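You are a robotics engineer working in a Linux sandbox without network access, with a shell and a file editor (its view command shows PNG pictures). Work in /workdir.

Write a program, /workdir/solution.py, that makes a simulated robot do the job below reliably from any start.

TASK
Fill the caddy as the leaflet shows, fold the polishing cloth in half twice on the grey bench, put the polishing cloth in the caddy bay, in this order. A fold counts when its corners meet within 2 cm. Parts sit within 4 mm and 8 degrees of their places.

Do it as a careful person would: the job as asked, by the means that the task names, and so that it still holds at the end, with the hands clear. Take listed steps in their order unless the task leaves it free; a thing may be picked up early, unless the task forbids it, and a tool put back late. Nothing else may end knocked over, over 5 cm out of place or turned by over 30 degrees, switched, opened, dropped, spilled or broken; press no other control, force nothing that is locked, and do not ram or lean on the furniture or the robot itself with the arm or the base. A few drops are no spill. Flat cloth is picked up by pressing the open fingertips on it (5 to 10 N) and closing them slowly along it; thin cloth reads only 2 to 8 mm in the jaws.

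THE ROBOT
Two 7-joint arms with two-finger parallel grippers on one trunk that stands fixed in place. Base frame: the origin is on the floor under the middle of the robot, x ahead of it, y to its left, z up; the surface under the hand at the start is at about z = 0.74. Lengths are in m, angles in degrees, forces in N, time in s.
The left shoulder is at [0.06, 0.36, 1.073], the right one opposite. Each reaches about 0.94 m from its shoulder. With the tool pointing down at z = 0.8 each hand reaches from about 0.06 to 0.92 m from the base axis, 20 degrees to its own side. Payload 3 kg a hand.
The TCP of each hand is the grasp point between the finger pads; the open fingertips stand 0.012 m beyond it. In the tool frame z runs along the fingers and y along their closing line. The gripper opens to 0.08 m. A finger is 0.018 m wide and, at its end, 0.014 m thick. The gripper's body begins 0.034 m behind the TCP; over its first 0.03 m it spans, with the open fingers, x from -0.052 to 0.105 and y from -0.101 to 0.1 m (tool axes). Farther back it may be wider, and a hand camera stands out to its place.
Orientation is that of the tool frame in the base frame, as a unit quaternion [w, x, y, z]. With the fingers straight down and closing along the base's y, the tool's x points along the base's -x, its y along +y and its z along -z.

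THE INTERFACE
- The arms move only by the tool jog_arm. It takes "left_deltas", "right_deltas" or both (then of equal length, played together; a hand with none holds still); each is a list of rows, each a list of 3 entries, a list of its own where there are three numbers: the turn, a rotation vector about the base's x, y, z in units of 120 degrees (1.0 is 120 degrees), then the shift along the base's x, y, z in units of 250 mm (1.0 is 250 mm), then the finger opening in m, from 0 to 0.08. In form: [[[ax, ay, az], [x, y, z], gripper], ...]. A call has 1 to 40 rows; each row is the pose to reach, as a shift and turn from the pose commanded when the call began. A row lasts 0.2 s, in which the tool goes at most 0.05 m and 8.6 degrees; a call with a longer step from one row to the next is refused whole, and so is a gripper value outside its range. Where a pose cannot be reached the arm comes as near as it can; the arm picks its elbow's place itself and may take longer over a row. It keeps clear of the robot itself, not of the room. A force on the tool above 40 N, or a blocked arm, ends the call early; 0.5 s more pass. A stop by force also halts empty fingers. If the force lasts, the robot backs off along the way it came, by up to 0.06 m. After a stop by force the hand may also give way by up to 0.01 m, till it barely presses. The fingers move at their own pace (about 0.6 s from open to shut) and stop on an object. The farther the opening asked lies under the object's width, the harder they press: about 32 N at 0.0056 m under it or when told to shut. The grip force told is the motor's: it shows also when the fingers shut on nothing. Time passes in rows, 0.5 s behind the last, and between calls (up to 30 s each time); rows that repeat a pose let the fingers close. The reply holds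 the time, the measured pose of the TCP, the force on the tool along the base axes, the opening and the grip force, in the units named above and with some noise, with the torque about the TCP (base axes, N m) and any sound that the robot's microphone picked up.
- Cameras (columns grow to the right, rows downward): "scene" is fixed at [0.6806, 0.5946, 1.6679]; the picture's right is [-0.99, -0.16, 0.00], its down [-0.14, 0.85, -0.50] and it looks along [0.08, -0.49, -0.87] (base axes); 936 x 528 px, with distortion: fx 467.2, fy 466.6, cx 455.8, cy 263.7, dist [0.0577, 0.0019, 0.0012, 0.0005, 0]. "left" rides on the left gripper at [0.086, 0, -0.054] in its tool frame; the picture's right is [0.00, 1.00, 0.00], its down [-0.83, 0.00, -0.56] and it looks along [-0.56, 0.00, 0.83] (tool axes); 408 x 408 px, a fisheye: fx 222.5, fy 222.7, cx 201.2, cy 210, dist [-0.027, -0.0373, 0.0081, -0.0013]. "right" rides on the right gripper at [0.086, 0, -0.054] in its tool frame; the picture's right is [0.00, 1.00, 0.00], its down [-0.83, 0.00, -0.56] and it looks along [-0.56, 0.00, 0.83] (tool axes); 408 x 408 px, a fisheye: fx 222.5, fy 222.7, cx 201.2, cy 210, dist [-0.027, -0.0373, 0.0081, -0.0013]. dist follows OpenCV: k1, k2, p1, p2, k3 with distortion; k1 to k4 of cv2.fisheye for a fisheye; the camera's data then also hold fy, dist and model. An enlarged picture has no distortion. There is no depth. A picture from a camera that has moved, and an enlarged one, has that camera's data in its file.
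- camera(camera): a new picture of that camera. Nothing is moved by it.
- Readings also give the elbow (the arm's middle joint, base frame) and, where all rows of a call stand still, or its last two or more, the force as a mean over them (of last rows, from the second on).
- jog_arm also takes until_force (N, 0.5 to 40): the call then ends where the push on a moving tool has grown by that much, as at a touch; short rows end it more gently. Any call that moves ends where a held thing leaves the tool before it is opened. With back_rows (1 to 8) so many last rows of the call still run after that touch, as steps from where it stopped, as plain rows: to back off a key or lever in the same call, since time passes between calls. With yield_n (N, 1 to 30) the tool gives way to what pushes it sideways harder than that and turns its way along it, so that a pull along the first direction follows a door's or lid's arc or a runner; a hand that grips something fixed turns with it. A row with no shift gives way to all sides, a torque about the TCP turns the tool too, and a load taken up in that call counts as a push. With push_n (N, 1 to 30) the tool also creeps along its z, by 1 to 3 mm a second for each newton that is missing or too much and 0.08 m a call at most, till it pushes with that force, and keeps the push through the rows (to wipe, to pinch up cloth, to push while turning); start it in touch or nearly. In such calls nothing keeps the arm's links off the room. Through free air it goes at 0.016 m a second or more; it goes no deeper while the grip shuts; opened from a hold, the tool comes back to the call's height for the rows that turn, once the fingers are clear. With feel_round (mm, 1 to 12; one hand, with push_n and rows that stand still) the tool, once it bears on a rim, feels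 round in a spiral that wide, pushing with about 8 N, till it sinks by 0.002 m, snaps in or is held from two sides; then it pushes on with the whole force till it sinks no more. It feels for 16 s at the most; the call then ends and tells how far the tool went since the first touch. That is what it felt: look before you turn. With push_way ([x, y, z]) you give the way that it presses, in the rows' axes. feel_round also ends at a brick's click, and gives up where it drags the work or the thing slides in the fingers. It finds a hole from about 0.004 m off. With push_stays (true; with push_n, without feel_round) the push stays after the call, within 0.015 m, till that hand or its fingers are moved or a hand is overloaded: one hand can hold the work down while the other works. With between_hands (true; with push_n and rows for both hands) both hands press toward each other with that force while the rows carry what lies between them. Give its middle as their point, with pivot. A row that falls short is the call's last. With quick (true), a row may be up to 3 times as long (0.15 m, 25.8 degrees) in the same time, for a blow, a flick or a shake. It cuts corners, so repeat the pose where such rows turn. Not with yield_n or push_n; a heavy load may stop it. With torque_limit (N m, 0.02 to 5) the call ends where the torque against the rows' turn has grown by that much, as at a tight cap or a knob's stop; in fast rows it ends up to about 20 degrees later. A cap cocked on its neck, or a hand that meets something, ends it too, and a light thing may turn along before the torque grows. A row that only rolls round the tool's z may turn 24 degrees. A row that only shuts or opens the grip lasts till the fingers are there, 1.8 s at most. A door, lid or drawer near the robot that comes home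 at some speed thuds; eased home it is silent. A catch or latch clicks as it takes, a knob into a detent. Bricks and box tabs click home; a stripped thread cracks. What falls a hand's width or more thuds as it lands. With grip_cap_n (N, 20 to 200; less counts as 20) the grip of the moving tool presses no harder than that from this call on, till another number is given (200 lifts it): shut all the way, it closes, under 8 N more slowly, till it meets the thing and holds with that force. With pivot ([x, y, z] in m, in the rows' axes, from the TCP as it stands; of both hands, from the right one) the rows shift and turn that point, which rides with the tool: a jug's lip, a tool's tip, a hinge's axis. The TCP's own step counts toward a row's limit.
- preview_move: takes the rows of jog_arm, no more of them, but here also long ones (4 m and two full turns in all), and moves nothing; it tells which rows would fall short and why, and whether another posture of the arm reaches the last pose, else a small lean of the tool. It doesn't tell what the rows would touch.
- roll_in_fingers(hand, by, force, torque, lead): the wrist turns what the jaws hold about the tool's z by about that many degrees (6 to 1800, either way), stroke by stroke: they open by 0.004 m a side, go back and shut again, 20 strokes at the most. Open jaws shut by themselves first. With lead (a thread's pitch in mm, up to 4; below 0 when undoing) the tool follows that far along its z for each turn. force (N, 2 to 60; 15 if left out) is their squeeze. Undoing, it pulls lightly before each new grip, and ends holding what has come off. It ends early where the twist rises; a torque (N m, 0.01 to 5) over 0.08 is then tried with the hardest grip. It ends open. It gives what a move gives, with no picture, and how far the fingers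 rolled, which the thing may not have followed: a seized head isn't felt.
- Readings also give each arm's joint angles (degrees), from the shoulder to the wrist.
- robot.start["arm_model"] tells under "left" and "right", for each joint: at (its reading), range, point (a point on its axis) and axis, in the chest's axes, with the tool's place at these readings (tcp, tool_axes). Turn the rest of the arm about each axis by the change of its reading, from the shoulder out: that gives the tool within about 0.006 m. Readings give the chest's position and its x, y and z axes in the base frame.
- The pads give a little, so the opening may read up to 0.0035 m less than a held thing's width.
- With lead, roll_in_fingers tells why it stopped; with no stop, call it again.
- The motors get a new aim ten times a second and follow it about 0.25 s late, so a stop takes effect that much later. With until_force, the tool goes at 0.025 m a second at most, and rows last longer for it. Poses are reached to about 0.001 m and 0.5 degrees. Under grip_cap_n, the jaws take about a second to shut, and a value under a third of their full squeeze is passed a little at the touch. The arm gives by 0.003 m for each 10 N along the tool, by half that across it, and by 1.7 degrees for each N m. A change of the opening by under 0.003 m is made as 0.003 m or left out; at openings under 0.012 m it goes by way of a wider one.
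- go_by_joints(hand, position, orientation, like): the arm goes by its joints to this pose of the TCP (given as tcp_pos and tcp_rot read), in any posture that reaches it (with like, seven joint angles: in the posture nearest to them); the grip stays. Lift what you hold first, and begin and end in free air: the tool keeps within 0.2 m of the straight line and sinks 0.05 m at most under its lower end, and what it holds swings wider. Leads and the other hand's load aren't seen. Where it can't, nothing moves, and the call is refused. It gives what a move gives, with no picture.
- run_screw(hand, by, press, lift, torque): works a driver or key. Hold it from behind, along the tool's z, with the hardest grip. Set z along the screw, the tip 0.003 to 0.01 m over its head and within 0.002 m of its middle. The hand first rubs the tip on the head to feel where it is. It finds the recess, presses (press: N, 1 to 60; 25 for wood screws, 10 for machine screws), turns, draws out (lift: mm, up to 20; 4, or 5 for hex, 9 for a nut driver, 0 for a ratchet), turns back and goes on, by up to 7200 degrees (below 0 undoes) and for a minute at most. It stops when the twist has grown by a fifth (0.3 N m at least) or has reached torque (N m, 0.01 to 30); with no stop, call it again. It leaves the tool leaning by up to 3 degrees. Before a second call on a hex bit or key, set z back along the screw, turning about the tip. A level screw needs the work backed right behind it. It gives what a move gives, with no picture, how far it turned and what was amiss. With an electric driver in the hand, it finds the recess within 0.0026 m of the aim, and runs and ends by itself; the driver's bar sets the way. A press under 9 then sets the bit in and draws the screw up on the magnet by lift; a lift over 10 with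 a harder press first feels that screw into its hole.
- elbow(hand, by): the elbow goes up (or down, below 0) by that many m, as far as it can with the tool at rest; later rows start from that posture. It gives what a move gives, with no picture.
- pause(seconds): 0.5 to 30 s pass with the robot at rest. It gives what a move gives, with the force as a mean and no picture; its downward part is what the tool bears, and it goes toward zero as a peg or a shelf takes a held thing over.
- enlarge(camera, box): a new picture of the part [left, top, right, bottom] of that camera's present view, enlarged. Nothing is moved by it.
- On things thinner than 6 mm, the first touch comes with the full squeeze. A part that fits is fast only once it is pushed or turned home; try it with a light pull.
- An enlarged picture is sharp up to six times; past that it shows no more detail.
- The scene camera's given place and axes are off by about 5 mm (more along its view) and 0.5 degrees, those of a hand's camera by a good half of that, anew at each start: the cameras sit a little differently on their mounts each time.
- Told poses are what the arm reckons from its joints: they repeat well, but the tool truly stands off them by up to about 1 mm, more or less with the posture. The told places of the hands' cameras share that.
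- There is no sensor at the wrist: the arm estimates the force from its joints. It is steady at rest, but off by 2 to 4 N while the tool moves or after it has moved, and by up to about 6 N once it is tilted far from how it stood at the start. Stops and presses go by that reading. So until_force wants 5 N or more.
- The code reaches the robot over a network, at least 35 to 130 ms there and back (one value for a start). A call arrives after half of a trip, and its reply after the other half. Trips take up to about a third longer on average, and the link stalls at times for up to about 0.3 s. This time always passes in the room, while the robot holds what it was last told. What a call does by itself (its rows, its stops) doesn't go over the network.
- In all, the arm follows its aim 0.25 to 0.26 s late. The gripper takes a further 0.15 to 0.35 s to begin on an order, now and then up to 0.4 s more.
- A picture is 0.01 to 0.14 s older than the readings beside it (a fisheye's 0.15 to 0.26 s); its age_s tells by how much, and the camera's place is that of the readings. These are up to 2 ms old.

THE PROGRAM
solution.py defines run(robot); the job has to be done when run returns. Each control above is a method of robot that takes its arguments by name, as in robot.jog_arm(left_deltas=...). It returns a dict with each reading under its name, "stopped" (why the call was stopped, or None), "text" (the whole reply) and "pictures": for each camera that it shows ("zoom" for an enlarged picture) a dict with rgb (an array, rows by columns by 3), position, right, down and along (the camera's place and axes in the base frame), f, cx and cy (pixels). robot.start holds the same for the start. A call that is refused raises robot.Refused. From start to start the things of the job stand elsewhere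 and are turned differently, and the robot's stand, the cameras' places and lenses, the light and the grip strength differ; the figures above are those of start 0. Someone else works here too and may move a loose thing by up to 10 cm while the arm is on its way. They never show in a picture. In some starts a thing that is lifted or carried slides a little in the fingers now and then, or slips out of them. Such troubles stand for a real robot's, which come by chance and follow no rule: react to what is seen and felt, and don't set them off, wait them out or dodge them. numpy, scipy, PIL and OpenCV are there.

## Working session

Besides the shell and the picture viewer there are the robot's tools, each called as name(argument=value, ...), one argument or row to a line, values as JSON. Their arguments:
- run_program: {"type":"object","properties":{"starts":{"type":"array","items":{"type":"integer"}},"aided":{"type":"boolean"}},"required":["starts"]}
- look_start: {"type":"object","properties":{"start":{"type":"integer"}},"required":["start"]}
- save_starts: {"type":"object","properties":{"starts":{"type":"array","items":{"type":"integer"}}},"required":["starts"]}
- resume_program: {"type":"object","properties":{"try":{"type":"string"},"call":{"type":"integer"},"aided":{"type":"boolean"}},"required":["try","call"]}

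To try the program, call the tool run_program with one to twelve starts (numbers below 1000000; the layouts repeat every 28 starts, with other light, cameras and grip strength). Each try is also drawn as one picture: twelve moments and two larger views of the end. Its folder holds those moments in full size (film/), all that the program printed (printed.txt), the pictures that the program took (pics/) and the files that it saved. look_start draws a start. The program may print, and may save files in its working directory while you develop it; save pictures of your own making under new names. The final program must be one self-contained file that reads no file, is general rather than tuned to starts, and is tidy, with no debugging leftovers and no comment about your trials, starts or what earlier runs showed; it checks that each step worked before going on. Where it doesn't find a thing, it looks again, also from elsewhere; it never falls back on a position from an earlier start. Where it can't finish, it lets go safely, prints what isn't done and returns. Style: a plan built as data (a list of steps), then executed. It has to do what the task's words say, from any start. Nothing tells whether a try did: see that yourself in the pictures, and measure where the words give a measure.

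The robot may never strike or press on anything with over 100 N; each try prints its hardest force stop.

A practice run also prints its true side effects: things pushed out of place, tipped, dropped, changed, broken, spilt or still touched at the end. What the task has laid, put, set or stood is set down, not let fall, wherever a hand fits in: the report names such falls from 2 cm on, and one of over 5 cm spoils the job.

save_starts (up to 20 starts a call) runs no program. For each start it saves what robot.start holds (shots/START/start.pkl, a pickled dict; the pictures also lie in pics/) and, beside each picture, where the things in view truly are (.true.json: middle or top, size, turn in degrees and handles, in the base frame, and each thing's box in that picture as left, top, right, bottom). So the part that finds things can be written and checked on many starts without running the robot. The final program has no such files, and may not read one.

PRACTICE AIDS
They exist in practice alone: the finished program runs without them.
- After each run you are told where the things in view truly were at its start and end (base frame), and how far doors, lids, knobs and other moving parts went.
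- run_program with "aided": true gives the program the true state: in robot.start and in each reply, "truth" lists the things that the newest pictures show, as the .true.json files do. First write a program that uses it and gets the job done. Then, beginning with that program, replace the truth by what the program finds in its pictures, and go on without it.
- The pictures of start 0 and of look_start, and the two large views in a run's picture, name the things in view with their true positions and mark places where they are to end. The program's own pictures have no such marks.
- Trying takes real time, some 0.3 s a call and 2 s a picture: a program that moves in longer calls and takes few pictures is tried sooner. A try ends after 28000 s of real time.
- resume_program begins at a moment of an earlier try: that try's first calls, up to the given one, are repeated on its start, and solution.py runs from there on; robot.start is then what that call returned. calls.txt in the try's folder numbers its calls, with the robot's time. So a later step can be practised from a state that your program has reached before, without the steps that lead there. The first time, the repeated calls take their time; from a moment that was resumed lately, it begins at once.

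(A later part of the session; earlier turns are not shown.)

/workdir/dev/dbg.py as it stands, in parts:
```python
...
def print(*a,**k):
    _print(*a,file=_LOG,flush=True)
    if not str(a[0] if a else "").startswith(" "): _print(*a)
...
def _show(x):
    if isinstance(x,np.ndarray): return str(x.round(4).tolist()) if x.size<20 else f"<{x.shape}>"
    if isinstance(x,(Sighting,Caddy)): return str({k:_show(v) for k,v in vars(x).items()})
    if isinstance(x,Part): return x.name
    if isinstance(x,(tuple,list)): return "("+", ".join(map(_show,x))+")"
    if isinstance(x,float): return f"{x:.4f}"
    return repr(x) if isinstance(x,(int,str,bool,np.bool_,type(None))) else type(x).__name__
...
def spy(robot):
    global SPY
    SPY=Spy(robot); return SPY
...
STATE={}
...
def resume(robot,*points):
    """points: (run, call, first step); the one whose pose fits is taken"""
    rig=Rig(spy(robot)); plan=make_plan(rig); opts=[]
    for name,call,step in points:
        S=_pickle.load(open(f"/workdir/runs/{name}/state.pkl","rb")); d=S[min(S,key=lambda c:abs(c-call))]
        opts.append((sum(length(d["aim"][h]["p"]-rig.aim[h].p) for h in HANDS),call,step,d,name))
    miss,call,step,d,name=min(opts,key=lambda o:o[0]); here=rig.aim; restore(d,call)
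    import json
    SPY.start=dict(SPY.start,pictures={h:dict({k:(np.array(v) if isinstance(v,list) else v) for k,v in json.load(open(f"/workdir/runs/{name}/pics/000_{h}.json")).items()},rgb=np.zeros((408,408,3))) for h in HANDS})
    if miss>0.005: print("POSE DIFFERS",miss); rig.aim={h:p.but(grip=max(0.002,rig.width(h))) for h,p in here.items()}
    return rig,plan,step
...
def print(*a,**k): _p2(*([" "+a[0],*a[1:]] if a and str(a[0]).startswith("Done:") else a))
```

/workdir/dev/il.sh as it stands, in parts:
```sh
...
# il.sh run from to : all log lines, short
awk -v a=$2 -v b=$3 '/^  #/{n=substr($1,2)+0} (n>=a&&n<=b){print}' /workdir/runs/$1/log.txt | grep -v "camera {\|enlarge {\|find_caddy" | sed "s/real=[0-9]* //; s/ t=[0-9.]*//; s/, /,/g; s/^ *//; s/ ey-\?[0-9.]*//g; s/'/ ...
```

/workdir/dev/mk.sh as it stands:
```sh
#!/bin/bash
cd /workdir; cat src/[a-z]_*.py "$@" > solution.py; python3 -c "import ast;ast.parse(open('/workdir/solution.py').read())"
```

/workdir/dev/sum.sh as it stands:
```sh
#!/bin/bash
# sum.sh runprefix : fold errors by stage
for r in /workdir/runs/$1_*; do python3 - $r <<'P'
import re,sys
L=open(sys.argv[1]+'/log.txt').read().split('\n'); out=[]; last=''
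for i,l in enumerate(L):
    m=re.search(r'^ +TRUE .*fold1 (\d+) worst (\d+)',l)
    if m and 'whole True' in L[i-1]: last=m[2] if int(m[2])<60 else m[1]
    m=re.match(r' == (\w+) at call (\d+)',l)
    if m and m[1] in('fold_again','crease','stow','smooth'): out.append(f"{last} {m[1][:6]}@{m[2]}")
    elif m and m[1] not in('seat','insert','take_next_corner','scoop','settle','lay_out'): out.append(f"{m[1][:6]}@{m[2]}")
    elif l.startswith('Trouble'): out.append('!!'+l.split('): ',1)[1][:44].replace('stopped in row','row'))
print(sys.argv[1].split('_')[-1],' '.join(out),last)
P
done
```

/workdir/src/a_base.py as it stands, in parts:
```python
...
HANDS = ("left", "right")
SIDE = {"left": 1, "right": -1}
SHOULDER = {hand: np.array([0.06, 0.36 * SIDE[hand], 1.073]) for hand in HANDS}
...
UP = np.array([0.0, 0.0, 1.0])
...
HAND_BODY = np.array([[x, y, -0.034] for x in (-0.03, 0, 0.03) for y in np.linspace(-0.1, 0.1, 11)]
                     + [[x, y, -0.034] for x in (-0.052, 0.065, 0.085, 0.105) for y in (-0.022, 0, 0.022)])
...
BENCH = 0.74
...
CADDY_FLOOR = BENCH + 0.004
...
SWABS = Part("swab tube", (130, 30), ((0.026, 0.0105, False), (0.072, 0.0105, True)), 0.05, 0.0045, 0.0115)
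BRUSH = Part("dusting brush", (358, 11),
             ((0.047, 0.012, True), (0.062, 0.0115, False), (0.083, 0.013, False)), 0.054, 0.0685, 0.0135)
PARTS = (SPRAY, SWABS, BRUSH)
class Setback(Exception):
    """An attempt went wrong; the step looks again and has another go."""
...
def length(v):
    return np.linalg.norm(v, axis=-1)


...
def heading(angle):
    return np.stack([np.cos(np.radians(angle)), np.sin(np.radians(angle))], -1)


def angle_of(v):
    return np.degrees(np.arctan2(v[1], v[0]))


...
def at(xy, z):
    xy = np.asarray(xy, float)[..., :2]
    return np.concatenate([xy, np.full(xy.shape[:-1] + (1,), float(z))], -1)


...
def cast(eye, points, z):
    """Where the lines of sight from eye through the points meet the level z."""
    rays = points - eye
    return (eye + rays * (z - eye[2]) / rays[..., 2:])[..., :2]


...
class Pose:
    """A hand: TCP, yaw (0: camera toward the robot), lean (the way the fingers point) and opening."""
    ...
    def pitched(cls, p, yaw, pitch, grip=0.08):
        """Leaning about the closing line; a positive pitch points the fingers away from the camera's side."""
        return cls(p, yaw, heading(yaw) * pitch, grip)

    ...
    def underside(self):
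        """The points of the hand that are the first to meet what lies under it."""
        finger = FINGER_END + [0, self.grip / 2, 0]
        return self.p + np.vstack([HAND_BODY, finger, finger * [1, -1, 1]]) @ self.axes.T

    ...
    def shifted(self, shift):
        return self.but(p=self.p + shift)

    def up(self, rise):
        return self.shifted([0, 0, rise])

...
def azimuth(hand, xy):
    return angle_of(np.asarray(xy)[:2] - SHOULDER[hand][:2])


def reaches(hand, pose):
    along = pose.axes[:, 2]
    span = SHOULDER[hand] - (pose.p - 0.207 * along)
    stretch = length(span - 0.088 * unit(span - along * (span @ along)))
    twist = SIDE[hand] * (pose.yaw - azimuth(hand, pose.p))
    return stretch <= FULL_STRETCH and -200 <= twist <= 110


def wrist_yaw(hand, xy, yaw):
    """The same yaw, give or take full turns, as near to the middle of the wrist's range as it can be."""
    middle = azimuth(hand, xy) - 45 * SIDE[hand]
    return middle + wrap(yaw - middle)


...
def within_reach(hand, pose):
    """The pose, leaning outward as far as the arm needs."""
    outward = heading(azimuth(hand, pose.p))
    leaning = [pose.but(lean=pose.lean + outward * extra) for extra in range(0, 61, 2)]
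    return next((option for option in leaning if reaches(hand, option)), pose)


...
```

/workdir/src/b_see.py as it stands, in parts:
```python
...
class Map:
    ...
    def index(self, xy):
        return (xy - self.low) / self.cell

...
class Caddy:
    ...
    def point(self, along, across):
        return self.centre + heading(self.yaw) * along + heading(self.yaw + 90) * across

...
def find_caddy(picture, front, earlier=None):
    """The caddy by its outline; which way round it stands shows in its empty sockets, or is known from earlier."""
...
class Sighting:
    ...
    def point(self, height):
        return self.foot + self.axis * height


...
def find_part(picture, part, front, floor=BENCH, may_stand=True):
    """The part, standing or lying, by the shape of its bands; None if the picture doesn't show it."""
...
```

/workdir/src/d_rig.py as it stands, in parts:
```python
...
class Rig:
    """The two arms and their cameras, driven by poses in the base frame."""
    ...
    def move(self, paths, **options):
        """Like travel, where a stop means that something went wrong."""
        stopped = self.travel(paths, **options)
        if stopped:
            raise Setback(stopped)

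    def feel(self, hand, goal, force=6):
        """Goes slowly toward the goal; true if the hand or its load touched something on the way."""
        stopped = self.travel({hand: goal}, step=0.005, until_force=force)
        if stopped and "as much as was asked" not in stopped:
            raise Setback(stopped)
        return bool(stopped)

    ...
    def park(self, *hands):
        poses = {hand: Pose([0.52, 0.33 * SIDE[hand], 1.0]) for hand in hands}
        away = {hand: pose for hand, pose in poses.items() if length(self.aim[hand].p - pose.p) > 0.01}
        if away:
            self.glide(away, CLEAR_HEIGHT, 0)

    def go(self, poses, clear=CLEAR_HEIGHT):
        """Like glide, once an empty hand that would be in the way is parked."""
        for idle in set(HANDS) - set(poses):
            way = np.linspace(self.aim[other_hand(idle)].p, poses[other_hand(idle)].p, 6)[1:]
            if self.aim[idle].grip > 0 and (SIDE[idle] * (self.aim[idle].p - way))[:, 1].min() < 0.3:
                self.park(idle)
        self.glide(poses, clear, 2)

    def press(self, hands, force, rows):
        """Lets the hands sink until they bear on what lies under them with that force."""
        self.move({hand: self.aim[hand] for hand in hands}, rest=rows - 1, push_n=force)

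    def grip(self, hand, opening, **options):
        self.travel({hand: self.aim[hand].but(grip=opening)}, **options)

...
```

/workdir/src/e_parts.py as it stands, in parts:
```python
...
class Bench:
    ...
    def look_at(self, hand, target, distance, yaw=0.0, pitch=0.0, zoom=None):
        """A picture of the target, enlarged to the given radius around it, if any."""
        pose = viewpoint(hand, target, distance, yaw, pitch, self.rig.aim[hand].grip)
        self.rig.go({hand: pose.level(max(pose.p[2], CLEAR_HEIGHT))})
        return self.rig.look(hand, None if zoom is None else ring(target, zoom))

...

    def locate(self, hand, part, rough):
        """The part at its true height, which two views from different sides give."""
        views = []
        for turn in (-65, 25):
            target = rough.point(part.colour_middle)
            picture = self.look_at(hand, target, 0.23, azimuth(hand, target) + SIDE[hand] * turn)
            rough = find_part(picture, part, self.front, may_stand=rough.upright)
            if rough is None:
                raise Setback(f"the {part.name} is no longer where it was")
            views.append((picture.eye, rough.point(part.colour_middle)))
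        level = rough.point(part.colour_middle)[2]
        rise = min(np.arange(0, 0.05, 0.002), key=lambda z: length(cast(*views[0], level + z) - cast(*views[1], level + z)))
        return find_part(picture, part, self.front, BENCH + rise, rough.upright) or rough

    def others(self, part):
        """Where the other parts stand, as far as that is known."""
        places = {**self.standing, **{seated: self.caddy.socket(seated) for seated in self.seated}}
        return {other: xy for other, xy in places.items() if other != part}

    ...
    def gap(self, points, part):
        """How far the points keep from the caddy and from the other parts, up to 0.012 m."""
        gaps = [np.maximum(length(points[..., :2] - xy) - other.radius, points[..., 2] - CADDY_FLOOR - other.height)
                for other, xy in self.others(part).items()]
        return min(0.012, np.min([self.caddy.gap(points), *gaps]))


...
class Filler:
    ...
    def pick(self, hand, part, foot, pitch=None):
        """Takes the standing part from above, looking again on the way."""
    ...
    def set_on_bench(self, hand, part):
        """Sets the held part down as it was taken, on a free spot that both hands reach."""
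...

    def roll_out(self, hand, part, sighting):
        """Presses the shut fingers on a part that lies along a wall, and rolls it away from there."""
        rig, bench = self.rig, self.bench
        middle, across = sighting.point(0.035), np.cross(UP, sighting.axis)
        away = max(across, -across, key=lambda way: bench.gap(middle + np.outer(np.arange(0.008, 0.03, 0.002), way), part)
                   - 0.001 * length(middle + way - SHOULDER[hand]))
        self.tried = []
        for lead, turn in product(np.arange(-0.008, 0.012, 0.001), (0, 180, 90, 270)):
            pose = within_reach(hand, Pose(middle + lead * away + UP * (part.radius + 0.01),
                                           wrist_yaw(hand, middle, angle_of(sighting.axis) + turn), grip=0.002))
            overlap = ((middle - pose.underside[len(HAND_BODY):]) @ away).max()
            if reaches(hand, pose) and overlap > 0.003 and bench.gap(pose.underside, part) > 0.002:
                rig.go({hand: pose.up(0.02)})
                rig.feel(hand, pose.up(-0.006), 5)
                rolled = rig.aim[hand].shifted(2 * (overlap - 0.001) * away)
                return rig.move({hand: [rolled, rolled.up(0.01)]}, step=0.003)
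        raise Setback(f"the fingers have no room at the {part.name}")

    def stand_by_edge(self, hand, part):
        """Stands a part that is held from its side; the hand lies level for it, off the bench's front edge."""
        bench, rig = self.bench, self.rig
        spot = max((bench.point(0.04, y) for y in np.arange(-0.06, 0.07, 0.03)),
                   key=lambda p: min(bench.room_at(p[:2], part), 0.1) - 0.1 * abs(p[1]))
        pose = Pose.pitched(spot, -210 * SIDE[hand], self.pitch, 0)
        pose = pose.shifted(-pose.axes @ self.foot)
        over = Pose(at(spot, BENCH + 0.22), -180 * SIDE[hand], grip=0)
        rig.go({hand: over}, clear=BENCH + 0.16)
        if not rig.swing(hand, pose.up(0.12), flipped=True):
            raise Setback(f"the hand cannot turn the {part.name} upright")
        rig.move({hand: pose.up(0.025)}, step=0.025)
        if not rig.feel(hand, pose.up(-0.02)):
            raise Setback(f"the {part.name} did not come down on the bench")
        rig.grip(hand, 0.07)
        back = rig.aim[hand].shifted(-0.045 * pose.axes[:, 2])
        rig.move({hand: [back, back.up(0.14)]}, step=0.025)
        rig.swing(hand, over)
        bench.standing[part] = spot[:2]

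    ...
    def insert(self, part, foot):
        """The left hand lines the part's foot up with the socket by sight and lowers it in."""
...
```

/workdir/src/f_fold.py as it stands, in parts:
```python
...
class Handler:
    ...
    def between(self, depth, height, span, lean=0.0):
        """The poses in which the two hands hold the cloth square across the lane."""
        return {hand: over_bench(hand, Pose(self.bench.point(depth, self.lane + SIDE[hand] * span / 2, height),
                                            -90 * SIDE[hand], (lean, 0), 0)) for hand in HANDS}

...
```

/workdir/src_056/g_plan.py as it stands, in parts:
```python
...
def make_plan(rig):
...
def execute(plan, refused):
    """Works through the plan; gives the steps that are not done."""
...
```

```bash
cd /workdir; dev/sum.sh 059 | grep -v '!!'; dev/sum.sh 056 | cut -c1-260
```

```text
start280 spread@152 relay@154 relay@154 peel@154 draw_i@154 relay@165 relay@165 peel@165 square@194 fold_o@205 10 fold_a@225 8 crease@266 8 stow@273 14 smooth@313 12
start281 spread@164 relay@166 relay@166 peel@166 draw_i@166 relay@175 relay@175 peel@175 square@204 fold_o@215 11 fold_a@235 17 crease@275 17 stow@282 16 smooth@332 16
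start282 spread@169 relay@172 relay@172 peel@172 square@201 fold_o@212 12 fold_a@233 9 crease@272 9 stow@279 9 smooth@325 9
start283 spread@148 relay@151 relay@151 peel@151 square@180 fold_o@191 5 fold_a@212 6 crease@262 6 stow@269 9 smooth@311 9
start284 spread@194 relay@196 relay@196 peel@196 square@225 fold_o@236 5 fold_a@256 7 crease@297 7 stow@304 10 smooth@361 8
start285 spread@149 relay@153 relay@153 peel@153 draw_i@153 relay@162 relay@162 peel@162 square@192 fold_o@204 6 fold_a@224 8 crease@264 8 stow@271 7 smooth@312 7
start286 spread@156 relay@158 relay@158 peel@158 square@187 fold_o@198 5 fold_a@219 10 crease@259 10 stow@266 9 smooth@306 8
start293 spread@158 relay@161 relay@161 peel@161 square@191 fold_o@202 8 fold_a@222 6 crease@262 6 stow@269 5 smooth@311 5
start295 draw_c@145 spread@175 relay@177 relay@177 peel@177 draw_i@177 relay@189 relay@189 peel@189 square@219 fold_o@233 10 fold_a@254 10 crease@294 10 stow@301 10 smooth@354 10
start302 spread@149 relay@152 relay@152 peel@152 square@181 fold_o@192 9 fold_a@213 11 crease@254 11 stow@261 14 smooth@300 9
start196 spread@150 relay@152 relay@152 peel@152 draw_i@152 relay@163 relay@163 peel@163 square@192 fold_o@203 6 fold_a@223 10 crease@264 10 stow@271 13 smooth@311 9
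start197 spread@146 relay@148 relay@148 peel@148 draw_i@148 relay@157 relay@157 peel@157 square@186 fold_o@197 8 fold_a@217 8 crease@257 8 stow@264 7 smooth@314 7
start211 draw_c@147 spread@175 relay@177 relay@177 peel@177 draw_i@177 relay@189 relay@189 peel@189 square@219 fold_o@233 11 fold_a@253 11 crease@293 11 stow@300 11 smooth@353 10
start214 spread@149 relay@151 relay@151 peel@151 draw_i@151 relay@162 relay@162 peel@162 square@191 fold_o@202 8 fold_a@222 8 crease@263 8 stow@270 10 smooth@311 7
start216 spread@146 relay@148 relay@148 peel@148 square@178 fold_o@189 5 fold_a@209 7 crease@249 7 stow@256 7 smooth@296 7
start217 !!row 3 (right hand): the held thin !!row 3 (right hand): the held thin !!row 3 (left hand): the held thing spread@175 relay@177 relay@177 peel@177 square@207 fold_o@218 7 fold_a@238 9 crease@277 9 stow@284 9 smooth@325 9
start218 spread@145 relay@148 relay@148 peel@148 square@177 fold_o@188 8 fold_a@209 8 crease@250 8 stow@257 6 smooth@296 7
start219 !!row 4 (left hand): the held thing stand_@109 !!row 7 (left hand): the held thing stand_@153 !!the fingers met something above the swab tub stand_@170 !!the fingers met something above the swab tub stand_@186 !!the fingers met something above the swa
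start220 !!row 9 (left hand): the held thing stand_@105 spread@192 relay@194 relay@194 peel@194 draw_i@194 relay@205 relay@205 peel@205 square@235 fold_o@246 5 fold_a@266 11 crease@306 11 stow@313 20 smooth@354 14
start221 !!row 10 (left hand): the held thin stand_@105 !!row 6 (left hand): the held thing stand_@141 spread@226 relay@229 relay@229 peel@229 square@258 fold_o@269 9 fold_a@289 13 crease@329 13 stow@336 15 smooth@376 12
start222 spread@148 relay@151 relay@151 peel@151 square@181 fold_o@192 8 fold_a@212 9 crease@252 9 stow@259 10 smooth@299 10
start223 spread@158 relay@161 relay@161 peel@161 square@190 fold_o@201 7 fold_a@221 11 crease@261 11 stow@268 15 smooth@309 10
```

```bash
cd /workdir; awk '/== fold_once/,/== stow/' runs/059_start281/log.txt | grep -A1 "> cloth" | grep -v "^--" | cut -c1-230; ls runs/059_start281/c2*.png
```

```text
   > cloth c217 whole True area 0.0872 tips [[540, 56], [537, -235], [825, -246], [831, 58]] sides [291, 287, 304, 291] flaw [0.6, 0.6, 0.9, 0.8] skew 1
         TRUE [[541, 58, 741], [538, -232, 741], [824, -239, 741], [831, 54, 741]] top 0.749 sides [290, 286, 293, 290] diag 410,409 fold1 290 worst 410
   > cloth c235 whole True area 0.0463 tips [[542, 54], [546, -244], [696, -246], [696, 58]] sides [298, 150, 303, 154] flaw [0.5, 0.6, 0.5, 0.7] skew 1
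         TRUE [[543, 54, 745], [547, -238, 745], [546, -239, 744], [554, 55, 743]] top 0.756 sides [292, 2, 294, 11] diag 293,293 fold1 11 worst 294
   > cloth c237 whole True area 0.0463 tips [[542, 55], [546, -244], [696, -246], [696, 57]] sides [298, 150, 303, 154] flaw [0.6, 0.5, 0.5, 0.6] skew 1
         TRUE [[543, 54, 745], [547, -238, 745], [546, -239, 744], [554, 55, 743]] top 0.756 sides [292, 2, 294, 11] diag 293,293 fold1 11 worst 294
   > cloth c249 whole True area 0.0454 tips [[467, 45], [468, -101], [771, -97], [762, 53]] sides [146, 303, 151, 295] flaw [0.8, 0.8, 0.8, 0.7] skew 3
         TRUE [[759, 53, 745], [468, 46, 742], [467, 46, 740], [760, 42, 743]] top 0.755 sides [291, 2, 293, 11] diag 292,292 fold1 11 worst 293
   > cloth c262 whole False area 0.0123 tips [[550, 54], [553, -31], [702, -20], [699, 59]] sides [85, 149, 78, 149] flaw [1.3, 1.5, 0.4, 0.5] skew -2
         TRUE [[692, 60, 745], [552, 49, 874], [551, 51, 870], [694, 49, 743]] top 0.874 sides [191, 5, 191, 11] diag 189,193 fold1 11 worst 193
   > cloth c263 whole False area 0.0112 tips [[543, -13], [542, -96], [711, -82], [698, -25]] sides [82, 170, 58, 155] flaw [1.8, 1.1, 1.9, 0.8] skew 10
         TRUE [[692, 60, 745], [552, 49, 874], [551, 51, 870], [694, 49, 743]] top 0.874 sides [191, 5, 191, 11] diag 189,193 fold1 11 worst 193
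   > cloth c275 whole True area 0.0238 tips [[554, 62], [555, -95], [708, -98], [701, 61]] sides [157, 153, 159, 147] flaw [1.1, 0.7, 1.1, 0.8] skew 8
         TRUE [[701, 56, 741], [699, 61, 741], [693, 61, 743], [702, 47, 741]] top 0.759 sides [5, 6, 17, 9] diag 10,14 fold1 9 worst 17
   > cloth c277 whole True area 0.0237 tips [[554, 63], [555, -95], [707, -96], [701, 61]] sides [157, 153, 157, 147] flaw [1.2, 0.8, 0.9, 0.8] skew 7
         TRUE [[701, 56, 741], [699, 61, 741], [693, 61, 743], [702, 47, 741]] top 0.759 sides [5, 6, 17, 9] diag 10,14 fold1 9 worst 17
runs/059_start281/c204.png
runs/059_start281/c215.png
runs/059_start281/c217.png
runs/059_start281/c235.png
runs/059_start281/c237.png
runs/059_start281/c249.png
runs/059_start281/c262.png
runs/059_start281/c263.png
runs/059_start281/c275.png
runs/059_start281/c277.png
runs/059_start281/c285.png
runs/059_start281/c297.png
```

```bash
cd /workdir; dev/mk.sh; awk 'length>120{print FILENAME":"FNR": "length": "$0}' src/*.py; python3 -m pyflakes solution.py 2>&1 | head; python3 - <<'P'
import ast,re,collections
src=open('/workdir/solution.py').read(); t=ast.parse(src)
names=[n.name for n in ast.walk(t) if isinstance(n,(ast.FunctionDef,ast.ClassDef))]+[x.id for n in t.body if isinstance(n,ast.Assign) for x in n.targets if isinstance(x,ast.Name)]
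print([n for n in set(names) if len(re.findall(r'\b'+n+r'\b',src))<2])
for f in ast.walk(t):
    if isinstance(f,ast.FunctionDef):
        st=collections.Counter(n.id for n in ast.walk(f) if isinstance(n,ast.Name) and isinstance(n.ctx,ast.Store)); ld={n.id for n in ast.walk(f) if isinstance(n,ast.Name) and isinstance(n.ctx,ast.Load)}
        un=[n for n in list(st)+[a.arg for a in f.args.args] if n not in ld and n not in('_','self')]
        if un: print(f.name,un)
P
wc solution.py
```

```text
src/b_see.py:297: 126:     return overlap + 0.2 * edges[plain_outline].sum() / (plain_outline.sum() + 1) + 0.06 * sighting.upright, overlap, sighting
src/b_see.py:313: 121:         _, overlap, sighting = max((match_part(view, mask, edges, part, guess) for guess in guesses), key=lambda m: m[0])
src/c_cloth.py:49: 125:         found = [self.corner(index) for index in tops if self.view.sample(self.view.seen * 1.0, self.outline[[index]]) > 0.5]
src/d_rig.py:24: 121:             count = 1 + int(max(max(length(goal[h].p - now[h].p) / step, now[h].turn_to(goal[h]) / turn) for h in paths))
src/e_parts.py:37: 121:                 self.rig.go({hand: Pose.pitched(self.point(depth, 0.03 * SIDE[hand], height), -SIDE[hand] * yaw, pitch)})
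src/e_parts.py:43: 123:         views = [(self.point(0.27, 0.33), 0.42, 0), (self.point(0.35, 0.33), 0.45, -30), (self.point(0.2, 0.45), 0.42, 20),
src/e_parts.py:91: 124:         rise = min(np.arange(0, 0.05, 0.002), key=lambda z: length(cast(*views[0], level + z) - cast(*views[1], level + z)))
src/e_parts.py:101: 122:         return min(self.caddy.outside(xy), length(np.vstack([self.heap, *self.others(part).values(), xy + 1]) - xy).min())
src/e_parts.py:240: 125:         pose = within_reach(hand, Pose(spot, outward + SIDE[hand] * np.clip(twist, -199, 109), grip=2 * part.radius + 0.024))
src/e_parts.py:253: 128:         for along, flip, skew, pitch in product(np.arange(0.012, 0.063, 0.01), (0, 180), range(-40, 41, 20), (-40, -20, 0, 15)):
src/e_parts.py:258: 130:             gap = min(self.bench.gap(pose.up(rise).but(grip=opening).underside, part) for opening in (pose.grip, 2 * part.radius))
src/e_parts.py:260: 124:                 cost = (abs(skew) + length(pose.lean)) / 10 + 100 * abs(along - part.colour_middle) - 2000 * min(gap, 0.006)
src/e_parts.py:274: 122:         away = max(across, -across, key=lambda way: bench.gap(middle + np.outer(np.arange(0.008, 0.03, 0.002), way), part)
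src/f_fold.py:89: 124:             rig.move({hand: [rig.aim[hand].but(grip=pose.grip), pose.up(0.006)] for hand, pose in empty.items()}, step=0.03)
src/f_fold.py:92: 124:                 if not rig.travel({hand: rig.aim[hand].but(grip=0) for hand in empty}, rest=1, push_n=force, grip_cap_n=60):
src/f_fold.py:128: 123:         poses = {hand: self.facing_away(hand, self.bench.point(-0.001, y, 0.007), np.interp(front, [0.28, 0.33], [29, 35]),
src/f_fold.py:165: 122:         rig.move({hand: [rig.aim[hand].shifted(away), rig.aim[hand].shifted(away).up(0.04)] for hand in hands}, step=0.01)
src/f_fold.py:220: 140:         self.handler.pinch(cloth, {"left": within_reach("left", Pose(at(spot, CADDY_FLOOR + 0.02), self.bench.caddy.yaw, grip=0.05))}, 0.02)
src/f_fold.py:276: 123:                     and leads[index] > 0.78 and SIDE[hand] * (pose.p - held)[1] > 0.15 and handler.workable({hand: pose})):
src/f_fold.py:370: 121:             if abs(turn) < 3 and abs(back[0] - extent + overhang - self.bench.front) < 0.005 and abs(back[1] - y) < 0.03:
src/f_fold.py:388: 123:             return [handler.facing_away(hand, at(end + [x, SIDE[hand] * (HALF_SPAN + 0.002)], BENCH + height), lean, SPLAY)
src/f_fold.py:392: 121:                      if all(reaches(hand, pose) for hand in HANDS for pose in arc(hand, far - [shift + 0.015, 0]))), 0.1)
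src/f_fold.py:394: 121:         rig.move({hand: [rig.aim[hand].shifted([-drag, 0, 0.005]), *arc(hand, far - [margin, 0])[:3]] for hand in HANDS},
src/f_fold.py:399: 129:         rig.move({hand: [within_reach(hand, pose) for pose in arc(hand, [0.7 * x + 0.3 * far[0] - margin, 0] + far * [0, 1])[3:]]
python3.13: No module named pyflakes
[]
 1741 10010 87860 solution.py
```

```bash
cd /workdir; cp -r src src_061; cat > dev/t12.py <<'P'
def run(robot):
    rig=Rig(spy(robot)); plan=make_plan(rig); execute(plan[:1],robot.Refused); b,f=STATE["Bench"],STATE["Filler"]; cad=b.find_caddy()
    k=int(robot.start["pictures"]["left"]["f"]*1000); part=(SWABS,BRUSH)[k%2]; inside=(k//2)%2
    s=b.find_part(part); f.pick("right",part,s.foot); f.set_on_bench("right",part); s=b.find_part(part); f.pick("left",part,s.foot)
    # the wall on the robot's right; the part is laid along it
    n=min(heading(cad.yaw+np.arange(0,360,90)),key=lambda v:v[1]); t=np.array([-n[1],n[0]]); t=t*np.sign(t[0])
    reach=next(d for d in np.arange(0,0.2,0.001) if (cad.outside_bay if inside else cad.outside)(cad.bay+n*d)>0)
    wall=cad.bay+n*reach; way=n if inside else -n; spot=wall-way*0.05; floor=CADDY_FLOOR if inside else BENCH
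    pose=Pose.pitched(at(spot,floor+0.06),angle_of(t),40,0); rig.go({"left":pose},clear=BENCH+0.19); rig.grip("left",0.05); rig.move({"left":pose.up(0.1)})
    s=b.locate("left",part,Sighting(at(spot,floor+0.01),at(-t,0))); print("laid",_show(s))
    for along in (0.5,0.2,0.8,0.5):
        p=s.point(along*part.height)[:2]; d=(wall-p)@way
        pose=within_reach("left",Pose(at(p-way*0.035,floor+0.018),angle_of(t),grip=0.002)); rig.go({"left":pose})
        rig.move({"left":pose.shifted(at(way*(d+0.035-2*part.radius-0.0155),0))},step=0.004); rig.move({"left":[rig.aim["left"].shifted(at(-0.004*way,0)),rig.aim["left"].up(0.05)]},step=0.01)
        s=b.locate("left",part,s); print("pushed",_show(s),"gap",((wall-s.foot[:2])@way-part.radius).round(4),((wall-s.point(part.height)[:2])@way-part.radius).round(4))
    print("part",part.name,"inside",inside); b.standing[part]=s.foot[:2]
    if execute([plan[1+PARTS.index(part)]],robot.Refused): print("FAILED")
    rig.park(*HANDS); robot.camera(camera="scene"); print("calls",SPY.n)
P
dev/mk.sh dev/dbg.py dev/t12.py
```

```text
(no output)
```

run_program(
  starts=[344,348,356,357],
  aided=true,
)

```text
start 344: the program ran to its end; ended at 468 s after 264 calls; force stops 0; side effects: none; picture: runs/062_start344/film.png
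truly, at the start (base frame, m): care caddy middle [0.638, 0.395, 0.752], turned -90.0 degrees; pocket spray middle [0.638, -0.225, 0.789], turned -90.0 degrees; swab tube middle [0.752, -0.212, 0.776], turned -99.0 degrees; dusting brush middle [0.528, -0.211, 0.781], turned -68.0 degrees; polishing cloth middle [0.641, 0.036, 0.755], its own corners [[0.673, 0.102, 0.746], [0.61, 0.059, 0.741], [0.599, -0.083, 0.741], [0.745, 0.063, 0.741]], 25% lying open; grey bench top [0.838, 0.125, 0.74], turned -90.0 degrees; caddy bay top [0.61, 0.395, 0.744], turned -90.0 degrees
truly, at the end (base frame, m): care caddy middle [0.638, 0.395, 0.752], turned -90.0 degrees; pocket spray middle [0.638, -0.225, 0.789], turned -90.0 degrees; swab tube middle [0.735, 0.39, 0.78], turned -87.0 degrees; dusting brush middle [0.528, -0.211, 0.781], turned -68.0 degrees; polishing cloth middle [0.641, 0.036, 0.755], its own corners [[0.673, 0.102, 0.746], [0.61, 0.059, 0.741], [0.599, -0.083, 0.741], [0.745, 0.063, 0.741]], 25% lying open; grey bench top [0.838, 0.125, 0.74], turned -90.0 degrees; caddy bay top [0.61, 0.395, 0.744], turned -90.0 degrees
laid {'foot': '[0.6432, 0.2436, 0.7505]', 'axis': '[-1.0, 0.0, 0.0]', 'sunk': '0.0000'}
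pushed {'foot': '[0.6418, 0.2845, 0.7545]', 'axis': '[-1.0, 0.0, 0.0]', 'sunk': '0.0000'} gap -0.0006 -0.0012
pushed {'foot': '[0.6407, 0.2842, 0.7565]', 'axis': '[-1.0, 0.0, 0.0]', 'sunk': '0.0000'} gap -0.0003 -0.001
pushed {'foot': '[0.6412, 0.2849, 0.7545]', 'axis': '[-1.0, 0.0, 0.0]', 'sunk': '0.0000'} gap -0.001 -0.0016
pushed {'foot': '[0.6406, 0.2848, 0.7565]', 'axis': '[-1.0, 0.0, 0.0]', 'sunk': '0.0000'} gap -0.0008 -0.0015
part swab tube inside 0
Trouble (stand the swab tube in its socket): stopped in row 6 (left hand): the held thing left the tool; the commanded pose is now the measured one
Trouble (stand the swab tube in its socket): stopped in row 5 (left hand): the held thing left the tool; the commanded pose is now the measured one
calls 263

start 348: the program crashed; ended at 155 s after 90 calls; force stops 0; side effects: none; picture: runs/062_start348/film.png
truly, at the start (base frame, m): care caddy middle [0.586, 0.401, 0.752], turned -89.0 degrees; pocket spray middle [0.588, -0.225, 0.789], turned -90.0 degrees; swab tube middle [0.684, -0.216, 0.776], turned -70.0 degrees; dusting brush middle [0.479, -0.218, 0.781], turned -70.0 degrees; polishing cloth middle [0.591, 0.036, 0.755], its own corners [[0.623, 0.102, 0.746], [0.56, 0.059, 0.741], [0.549, -0.083, 0.741], [0.695, 0.063, 0.741]], 25% lying open; grey bench top [0.788, 0.125, 0.74], turned -90.0 degrees; caddy bay top [0.558, 0.401, 0.744], turned -89.0 degrees
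truly, at the end (base frame, m): care caddy middle [0.586, 0.401, 0.752], turned -89.0 degrees; pocket spray middle [0.588, -0.225, 0.789], turned -90.0 degrees; swab tube middle [0.563, 0.291, 0.75], turned 91.0 degrees; dusting brush middle [0.479, -0.218, 0.781], turned -70.0 degrees; polishing cloth middle [0.591, 0.036, 0.755], its own corners [[0.623, 0.102, 0.746], [0.56, 0.059, 0.741], [0.549, -0.083, 0.741], [0.695, 0.063, 0.741]], 25% lying open; grey bench top [0.788, 0.125, 0.74], turned -90.0 degrees; caddy bay top [0.558, 0.401, 0.744], turned -89.0 degrees
laid {'foot': '[0.6005, 0.2467, 0.7525]', 'axis': '[-1.0, 0.0, 0.0]', 'sunk': '0.0000'}
pushed {'foot': '[0.5991, 0.2916, 0.7525]', 'axis': '[-1.0, 0.0, 0.0]', 'sunk': '0.0000'} gap -0.0021 -0.0034
Traceback (most recent call last):
  File "solution.py", line 1862, in run
    s=b.locate("left",part,s); print("pushed",_show(s),"gap",((wall-s.foot[:2])@way-part.radius).round(4),((wall-s.point(part.height)[:2])@way-part.radius).round(4))
  File "solution.py", line 912, in locate
    raise Setback(f"the {part.name} is no longer where it was")
<run_path>.Setback: the swab tube is no longer where it was

start 356: the program ran to its end; ended at 502 s after 272 calls; force stops 0; side effects: none; picture: runs/062_start356/film.png
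truly, at the start (base frame, m): care caddy middle [0.639, 0.388, 0.752], turned -90.0 degrees; pocket spray middle [0.638, -0.225, 0.789], turned -90.0 degrees; swab tube middle [0.721, -0.203, 0.776], turned -64.0 degrees; dusting brush middle [0.533, -0.23, 0.781], turned -108.0 degrees; polishing cloth middle [0.641, 0.036, 0.755], its own corners [[0.673, 0.102, 0.746], [0.61, 0.059, 0.741], [0.599, -0.083, 0.741], [0.745, 0.063, 0.741]], 25% lying open; grey bench top [0.838, 0.125, 0.74], turned -90.0 degrees; caddy bay top [0.611, 0.388, 0.744], turned -90.0 degrees
truly, at the end (base frame, m): care caddy middle [0.639, 0.39, 0.752], turned -89.0 degrees; pocket spray middle [0.638, -0.225, 0.789], turned -90.0 degrees; swab tube middle [0.737, 0.387, 0.78], turned -88.0 degrees; dusting brush middle [0.533, -0.23, 0.781], turned -108.0 degrees; polishing cloth middle [0.641, 0.036, 0.755], its own corners [[0.673, 0.102, 0.746], [0.61, 0.059, 0.741], [0.599, -0.083, 0.741], [0.745, 0.063, 0.741]], 25% lying open; grey bench top [0.838, 0.125, 0.74], turned -90.0 degrees; caddy bay top [0.611, 0.389, 0.744], turned -89.0 degrees
laid {'foot': '[0.6444, 0.2358, 0.7525]', 'axis': '[-1.0, 0.0, 0.0]', 'sunk': '0.0000'}
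pushed {'foot': '[0.7487, 0.2313, 0.7525]', 'axis': '[-0.9781, 0.2079, 0.0]', 'sunk': '0.0000'} gap 0.0466 0.0317
pushed {'foot': '[0.7404, 0.283, 0.7525]', 'axis': '[-0.9511, -0.309, 0.0]', 'sunk': '0.0000'} gap -0.0051 0.0172
pushed {'foot': '[0.742, 0.2794, 0.7545]', 'axis': '[-1.0, 0.0, 0.0]', 'sunk': '0.0000'} gap -0.0015 -0.0015
pushed {'foot': '[0.7408, 0.2791, 0.7565]', 'axis': '[-1.0, 0.0, 0.0]', 'sunk': '0.0000'} gap -0.0012 -0.0012
part swab tube inside 0
Trouble (stand the swab tube in its socket): the swab tube does not come to stand in its socket
calls 271

start 357: the program ran to its end; ended at 529 s after 281 calls; force stops 0; side effects: none; picture: runs/062_start357/film.png
truly, at the start (base frame, m): care caddy middle [0.584, 0.366, 0.752], turned -90.0 degrees; pocket spray middle [0.588, -0.275, 0.789], turned -90.0 degrees; swab tube middle [0.703, -0.274, 0.776], turned -81.0 degrees; dusting brush middle [0.469, -0.255, 0.781], turned -69.0 degrees; polishing cloth middle [0.591, -0.014, 0.755], its own corners [[0.623, 0.052, 0.746], [0.56, 0.009, 0.741], [0.549, -0.133, 0.741], [0.695, 0.013, 0.741]], 25% lying open; grey bench top [0.788, 0.075, 0.74], turned -90.0 degrees; caddy bay top [0.556, 0.366, 0.744], turned -90.0 degrees
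truly, at the end (base frame, m): care caddy middle [0.584, 0.366, 0.752], turned -90.0 degrees; pocket spray middle [0.588, -0.275, 0.789], turned -90.0 degrees; swab tube middle [0.681, 0.362, 0.78], turned 59.0 degrees; dusting brush middle [0.469, -0.255, 0.781], turned -69.0 degrees; polishing cloth middle [0.591, -0.014, 0.755], its own corners [[0.623, 0.052, 0.746], [0.56, 0.009, 0.741], [0.549, -0.133, 0.741], [0.695, 0.013, 0.741]], 25% lying open; grey bench top [0.788, 0.075, 0.74], turned -90.0 degrees; caddy bay top [0.556, 0.366, 0.744], turned -90.0 degrees
laid {'foot': '[0.5823, 0.2136, 0.7505]', 'axis': '[-1.0, 0.0, 0.0]', 'sunk': '0.0000'}
pushed {'foot': '[0.5816, 0.2576, 0.7525]', 'axis': '[-1.0, 0.0, 0.0]', 'sunk': '0.0000'} gap -0.0019 -0.0012
pushed {'foot': '[0.5809, 0.2571, 0.7545]', 'axis': '[-1.0, 0.0, 0.0]', 'sunk': '0.0000'} gap -0.0013 -0.0007
pushed {'foot': '[0.581, 0.2574, 0.7545]', 'axis': '[-1.0, 0.0, 0.0]', 'sunk': '0.0000'} gap -0.0017 -0.001
pushed {'foot': '[0.5808, 0.257, 0.7545]', 'axis': '[-1.0, 0.0, 0.0]', 'sunk': '0.0000'} gap -0.0013 -0.0007
part swab tube inside 0
Trouble (stand the swab tube in its socket): the swab tube does not come to stand in its socket
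calls 280
```

```bash
cd /workdir; for s in 344 357; do echo == $s; awk '/^part swab/{c=1} c' runs/062_start$s/log.txt | grep "==\|Trouble\|until_force\|find_part swab" | sed "s/'sunk': '0.0000'//; s/real=[0-9]*//; s/stopped in row/row/; s/the force on the tool changed.*/touch/; s/'foot': //; s/'axis': //; s/ z \[.*//; s/ey[-0-9.]* q3 [-0-9]*//" | awk '/find_part/{l=$0;next} {if(l)print l; l=""; print}' | cut -c1-150 | head -42; done; tail -5 runs/062_start348/log.txt | cut -c1-200
```

```text
== 344
 == seat at call 111 real 230 swab tube
   > find_part swab tube  -> {'[0.5407, 0.2841, 0.7565]', '[1.0, 0.0, 0.0]', } TRUE [0.606, 0.285, 0.75] tilt 89
 == take_lying at call 118 real 247 swab tube
 == move_clear at call 118 real 247 swab tube
 == roll_out at call 118 real 247 swab tube
  #121 t=200.5  n=6 {'until_force': 5} l [0.5762, 0.2828, 0.7727] F[-2.0, 1.4, 0.1] w0.002  row 6 (left hand): touch
   > find_part swab tube  -> {'[0.6415, 0.2808, 0.7525]', '[-1.0, 0.0, 0.0]', } TRUE [0.606, 0.281, 0.75] tilt 89
 == take_lying at call 132 real 283 swab tube
 == move_clear at call 132 real 283 swab tube
 == roll_out at call 132 real 283 swab tube
  #135 t=226.6  n=6 {'until_force': 5} l [0.6062, 0.2828, 0.7718] F[0.0, 0.3, 0.0] w0.002  row 6 (left hand): touch
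   > find_part swab tube  -> {'[0.6414, 0.2761, 0.7525]', '[-1.0, 0.0, 0.0]', } TRUE [0.605, 0.277, 0.75] tilt 89
 == take_lying at call 144 real 311 swab tube
 == move_clear at call 144 real 311 swab tube
 == roll_out at call 144 real 311 swab tube
  #147 t=250.3  n=6 {'until_force': 5} l [0.6066, 0.2822, 0.7718] F[0.9, 1.0, 0.5] w0.002  row 6 (left hand): touch
   > find_part swab tube  -> {'[0.6406, 0.2723, 0.7525]', '[-1.0, 0.0, 0.0]', } TRUE [0.605, 0.272, 0.75] tilt 89
 == take_lying at call 156 real 343 swab tube
 == move_clear at call 156 real 343 swab tube
 == roll_out at call 156 real 343 swab tube
  #159 t=274.8  n=6 {'until_force': 5} l [0.606, 0.28, 0.7718] F[-0.3, 0.5, -0.8] w0.002  row 6 (left hand): touch
   > find_part swab tube  -> {'[0.6396, 0.2679, 0.7525]', '[-1.0, 0.0, 0.0]', } TRUE [0.604, 0.268, 0.75] tilt 89
 == take_lying at call 168 real 372 swab tube
 == move_clear at call 168 real 372 swab tube
 == roll_out at call 168 real 372 swab tube
  #172 t=302.7  n=6 {'until_force': 5} l [0.6041, 0.2755, 0.7718] F[0.9, 1.1, 0.4] w0.002  row 6 (left hand): touch
   > find_part swab tube  -> {'[0.639, 0.2543, 0.7525]', '[-1.0, 0.0, 0.0]', } TRUE [0.603, 0.255, 0.75] tilt 89
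 == take_lying at call 183 real 412 swab tube
 == move_clear at call 183 real 412 swab tube
  #187 t=335.2  n=8 {'until_force': 8} l [0.5862, 0.255, 0.7576] F[-0.8, 0.7, 0.5] w0.035  
Trouble (stand the swab tube in its socket): row 6 (left hand): the held thing left the tool; the commanded pose is now the measured one
 == seat at call 192 real 435 swab tube
   > find_part swab tube  -> {'[0.6414, 0.248, 0.7505]', '[-0.5, -0.866, 0.0]', } TRUE [0.623, 0.216, 0.75] tilt 89
 == take_lying at call 205 real 462 swab tube
  #207 t=369.1  n=8 {'until_force': 8} l [0.6185, 0.209, 0.754] F[0.0, 0.2, -0.2] w0.0449  
Trouble (stand the swab tube in its socket): row 5 (left hand): the held thing left the tool; the commanded pose is now the measured one
 == seat at call 211 real 477 swab tube
   > find_part swab tube  -> {'[0.641, 0.2122, 0.7505]', '[-0.866, -0.5, 0.0]', } TRUE [0.609, 0.194, 0.75] tilt 89
 == take_lying at call 224 real 506 swab tube
  #226 t=399.5  n=8 {'until_force': 8} l [0.6019, 0.1892, 0.7542] F[0.1, 1.9, -0.4] w0.0449  
  #235 t=418.1  n=10 {'until_force': 6} l [0.4683, 0.0009, 0.7916] F[-0.7, 2.7, -2.5] w0.0185  row 6 (left hand): touch
   > find_part swab tube  -> {'[0.4722, -0.0013, 0.74]', '[0.0, 0.0, 1.0]', } TRUE [0.472, 0.0, 0.776] tilt 0
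== 357
 == seat at call 113 real 247 swab tube
   > find_part swab tube  -> {'[0.581, 0.2574, 0.7545]', '[-1.0, 0.0, 0.0]', } TRUE [0.547, 0.256, 0.75] tilt 89
 == take_lying at call 120 real 267 swab tube
 == move_clear at call 120 real 267 swab tube
 == roll_out at call 120 real 267 swab tube
  #123 t=218.5  n=6 {'until_force': 5} l [0.547, 0.255, 0.7719] F[2.5, 3.1, 2.4] w0.0021  row 6 (left hand): touch
   > find_part swab tube  -> {'[0.5792, 0.2622, 0.7545]', '[-0.9945, -0.1045, 0.0]', } TRUE [0.545, 0.256, 0.75] tilt 89
 == take_lying at call 132 real 300 swab tube
 == move_clear at call 132 real 300 swab tube
 == roll_out at call 132 real 300 swab tube
  #135 t=243.0  n=6 {'until_force': 5} l [0.5446, 0.2556, 0.7719] F[1.6, 0.2, 1.5] w0.0021  row 6 (left hand): touch
   > find_part swab tube  -> {'[0.5791, 0.2621, 0.7545]', '[-0.9945, -0.1045, 0.0]', } TRUE [0.545, 0.256, 0.75] tilt 89
 == take_lying at call 144 real 330 swab tube
 == move_clear at call 144 real 330 swab tube
 == roll_out at call 144 real 330 swab tube
  #147 t=266.8  n=6 {'until_force': 5} l [0.5447, 0.2541, 0.7719] F[1.0, 2.2, 0.6] w0.0021  row 6 (left hand): touch
   > find_part swab tube  -> {'[0.5786, 0.2575, 0.7545]', '[-1.0, 0.0, 0.0]', } TRUE [0.545, 0.256, 0.75] tilt 89
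 == take_lying at call 156 real 360 swab tube
 == move_clear at call 156 real 360 swab tube
 == roll_out at call 156 real 360 swab tube
  #159 t=290.4  n=6 {'until_force': 5} l [0.5428, 0.2545, 0.7721] F[1.9, 1.4, 0.7] w0.0021  row 6 (left hand): touch
   > find_part swab tube  -> {'[0.5788, 0.2572, 0.7545]', '[-1.0, 0.0, 0.0]', } TRUE [0.545, 0.255, 0.75] tilt 89
 == take_lying at call 168 real 390 swab tube
 == move_clear at call 168 real 390 swab tube
 == roll_out at call 168 real 390 swab tube
  #171 t=314.2  n=6 {'until_force': 5} l [0.5444, 0.257, 0.772] F[0.0, 2.0, 3.4] w0.0021  row 6 (left hand): touch
   > find_part swab tube  -> {'[0.5802, 0.2522, 0.7505]', '[-1.0, 0.0, 0.0]', } TRUE [0.544, 0.251, 0.75] tilt 89
 == take_lying at call 180 real 420 swab tube
 == move_clear at call 180 real 420 swab tube
 == roll_out at call 180 real 421 swab tube
  #183 t=337.8  n=6 {'until_force': 5} l [0.5453, 0.2561, 0.772] F[1.5, 0.8, 1.9] w0.0021  row 6 (left hand): touch
   > find_part swab tube  -> {'[0.5801, 0.2478, 0.7505]', '[-1.0, 0.0, 0.0]', } TRUE [0.544, 0.247, 0.75] tilt 89
 == take_lying at call 192 real 451 swab tube
 == move_clear at call 192 real 451 swab tube
 == roll_out at call 192 real 451 swab tube
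  #195 t=362.4  n=6 {'until_force': 5} l [0.5451, 0.2564, 0.7722] F[-0.7, 1.7, 1.2] w0.0021  row 6 (left hand): touch
   > find_part swab tube  -> {'[0.5793, 0.2433, 0.7505]', '[-1.0, 0.0, 0.0]', } TRUE [0.543, 0.243, 0.75] tilt 89
 == take_lying at call 204 real 483 swab tube
 == move_clear at call 204 real 483 swab tube
 == roll_out at call 204 real 483 swab tube
  #207 t=387.7  n=6 {'until_force': 5} l [0.5439, 0.2515, 0.772] F[3.7, 0.1, 2.9] w0.0021  row 6 (left hand): touch
Trouble (stand the swab tube in its socket): the swab tube does not come to stand in its socket
  #86 t=150.5 real=188 n=7  l [0.5851, 0.2626, 0.808] F[-1.2, -0.3, 1.3] w0.0019 ey0.33 q3 1 
  #87 t=151.5 real=189 n=2  l [0.5849, 0.2631, 0.874] F[0.5, -1.8, 0.5] w0.0019 ey0.33 q3 2 
  #88 t=153.1 real=191 n=5  l [0.5677, 0.2764, 0.893] F[-0.5, -2.4, 0.3] w0.0019 ey0.34 q3 6 
  #89 t=155.2 real=193 n=8  l [0.5509, 0.2886, 0.9125] F[0.0, -1.8, 0.1] w0.0019 ey0.35 q3 9 
  #90 camera {'camera': 'left'}
```

```bash
cd /workdir; python3 - <<'P'
import sys; sys.path.insert(0,'dev'); from ed import *
between('e_parts.py','    def locate(','    def others(','''    def locate(self, hand, part, rough):
        """The part at its true height, which two views from different sides give."""
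        views = []
        for turn in (-65, 25, -115, -20, 65):
            target = rough.point(part.colour_middle)
            picture = self.look_at(hand, target, 0.23, azimuth(hand, target) + SIDE[hand] * turn)
            seen = find_part(picture, part, self.front, may_stand=rough.upright)
            if seen:
                rough = seen
                views.append((picture.eye, rough.point(part.colour_middle)))
            if len(views) == 2:
                levels = rough.point(part.colour_middle)[2] + np.arange(0, 0.05, 0.002)
                level = min(levels, key=lambda z: length(cast(*views[0], z) - cast(*views[1], z)))
                return find_part(picture, part, self.front, BENCH + level - levels[0], rough.upright) or rough
        raise Setback(f"the {part.name} is no longer where it was")

''')
between('e_parts.py','    def roll_out(','    def stand_by_edge(','''    def roll_out(self, hand, part, sighting):
        """Presses the shut fingers on a part that lies along a wall, and rolls it away from there."""
        rig, bench = self.rig, self.bench
        middle, across = sighting.point(0.035), np.cross(UP, sighting.axis)
        room = [bench.gap(middle + np.outer(np.arange(0.008, 0.03, 0.002), way), part)
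                - 0.001 * length(middle + way - SHOULDER[hand]) for way in (across, -across)]
        away = across * np.sign(room[0] - room[1])
        self.tried = []
        for lead, turn in product(np.arange(-0.008, 0.012, 0.001), (0, 180, 90, 270)):
            yaw = wrist_yaw(hand, middle, angle_of(sighting.axis) + turn)
            pose = within_reach(hand, Pose(middle + lead * away + UP * (part.radius + 0.006), yaw, grip=0.002))
            overlap = ((middle - pose.underside[len(HAND_BODY):]) @ away).max()
            if reaches(hand, pose) and overlap > 0.003 and bench.gap(pose.underside, part) > 0.002:
                rig.go({hand: pose.up(0.024)})
                rig.feel(hand, pose.up(-0.002), 5)
                rig.press([hand], 5, 3)
                rig.move({hand: rig.aim[hand].shifted(2 * (overlap - 0.001) * away)}, step=0.003, push_n=5)
                return rig.move({hand: rig.aim[hand].up(0.02)}, step=0.01)
        raise Setback(f"the fingers have no room at the {part.name}")

''')
s=open('dev/t12.py').read()
s=s.replace('k=int(robot.start["pictures"]["left"]["f"]*1000); part=(SWABS,BRUSH)[k%2]; inside=(k//2)%2','k={531:0,481:1,431:2,381:3}.get(min((531,481,431,381),key=lambda v:abs(v-1000*b.front))); part=(SWABS,BRUSH)[k%2]; inside=(k//2)%2').replace("(0.5,0.2,0.8,0.5)","(0.5,0.3,0.7)")
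open('dev/t12.py','w').write(s)
P
dev/mk.sh dev/dbg.py dev/t12.py
```

```text
(no output)
```

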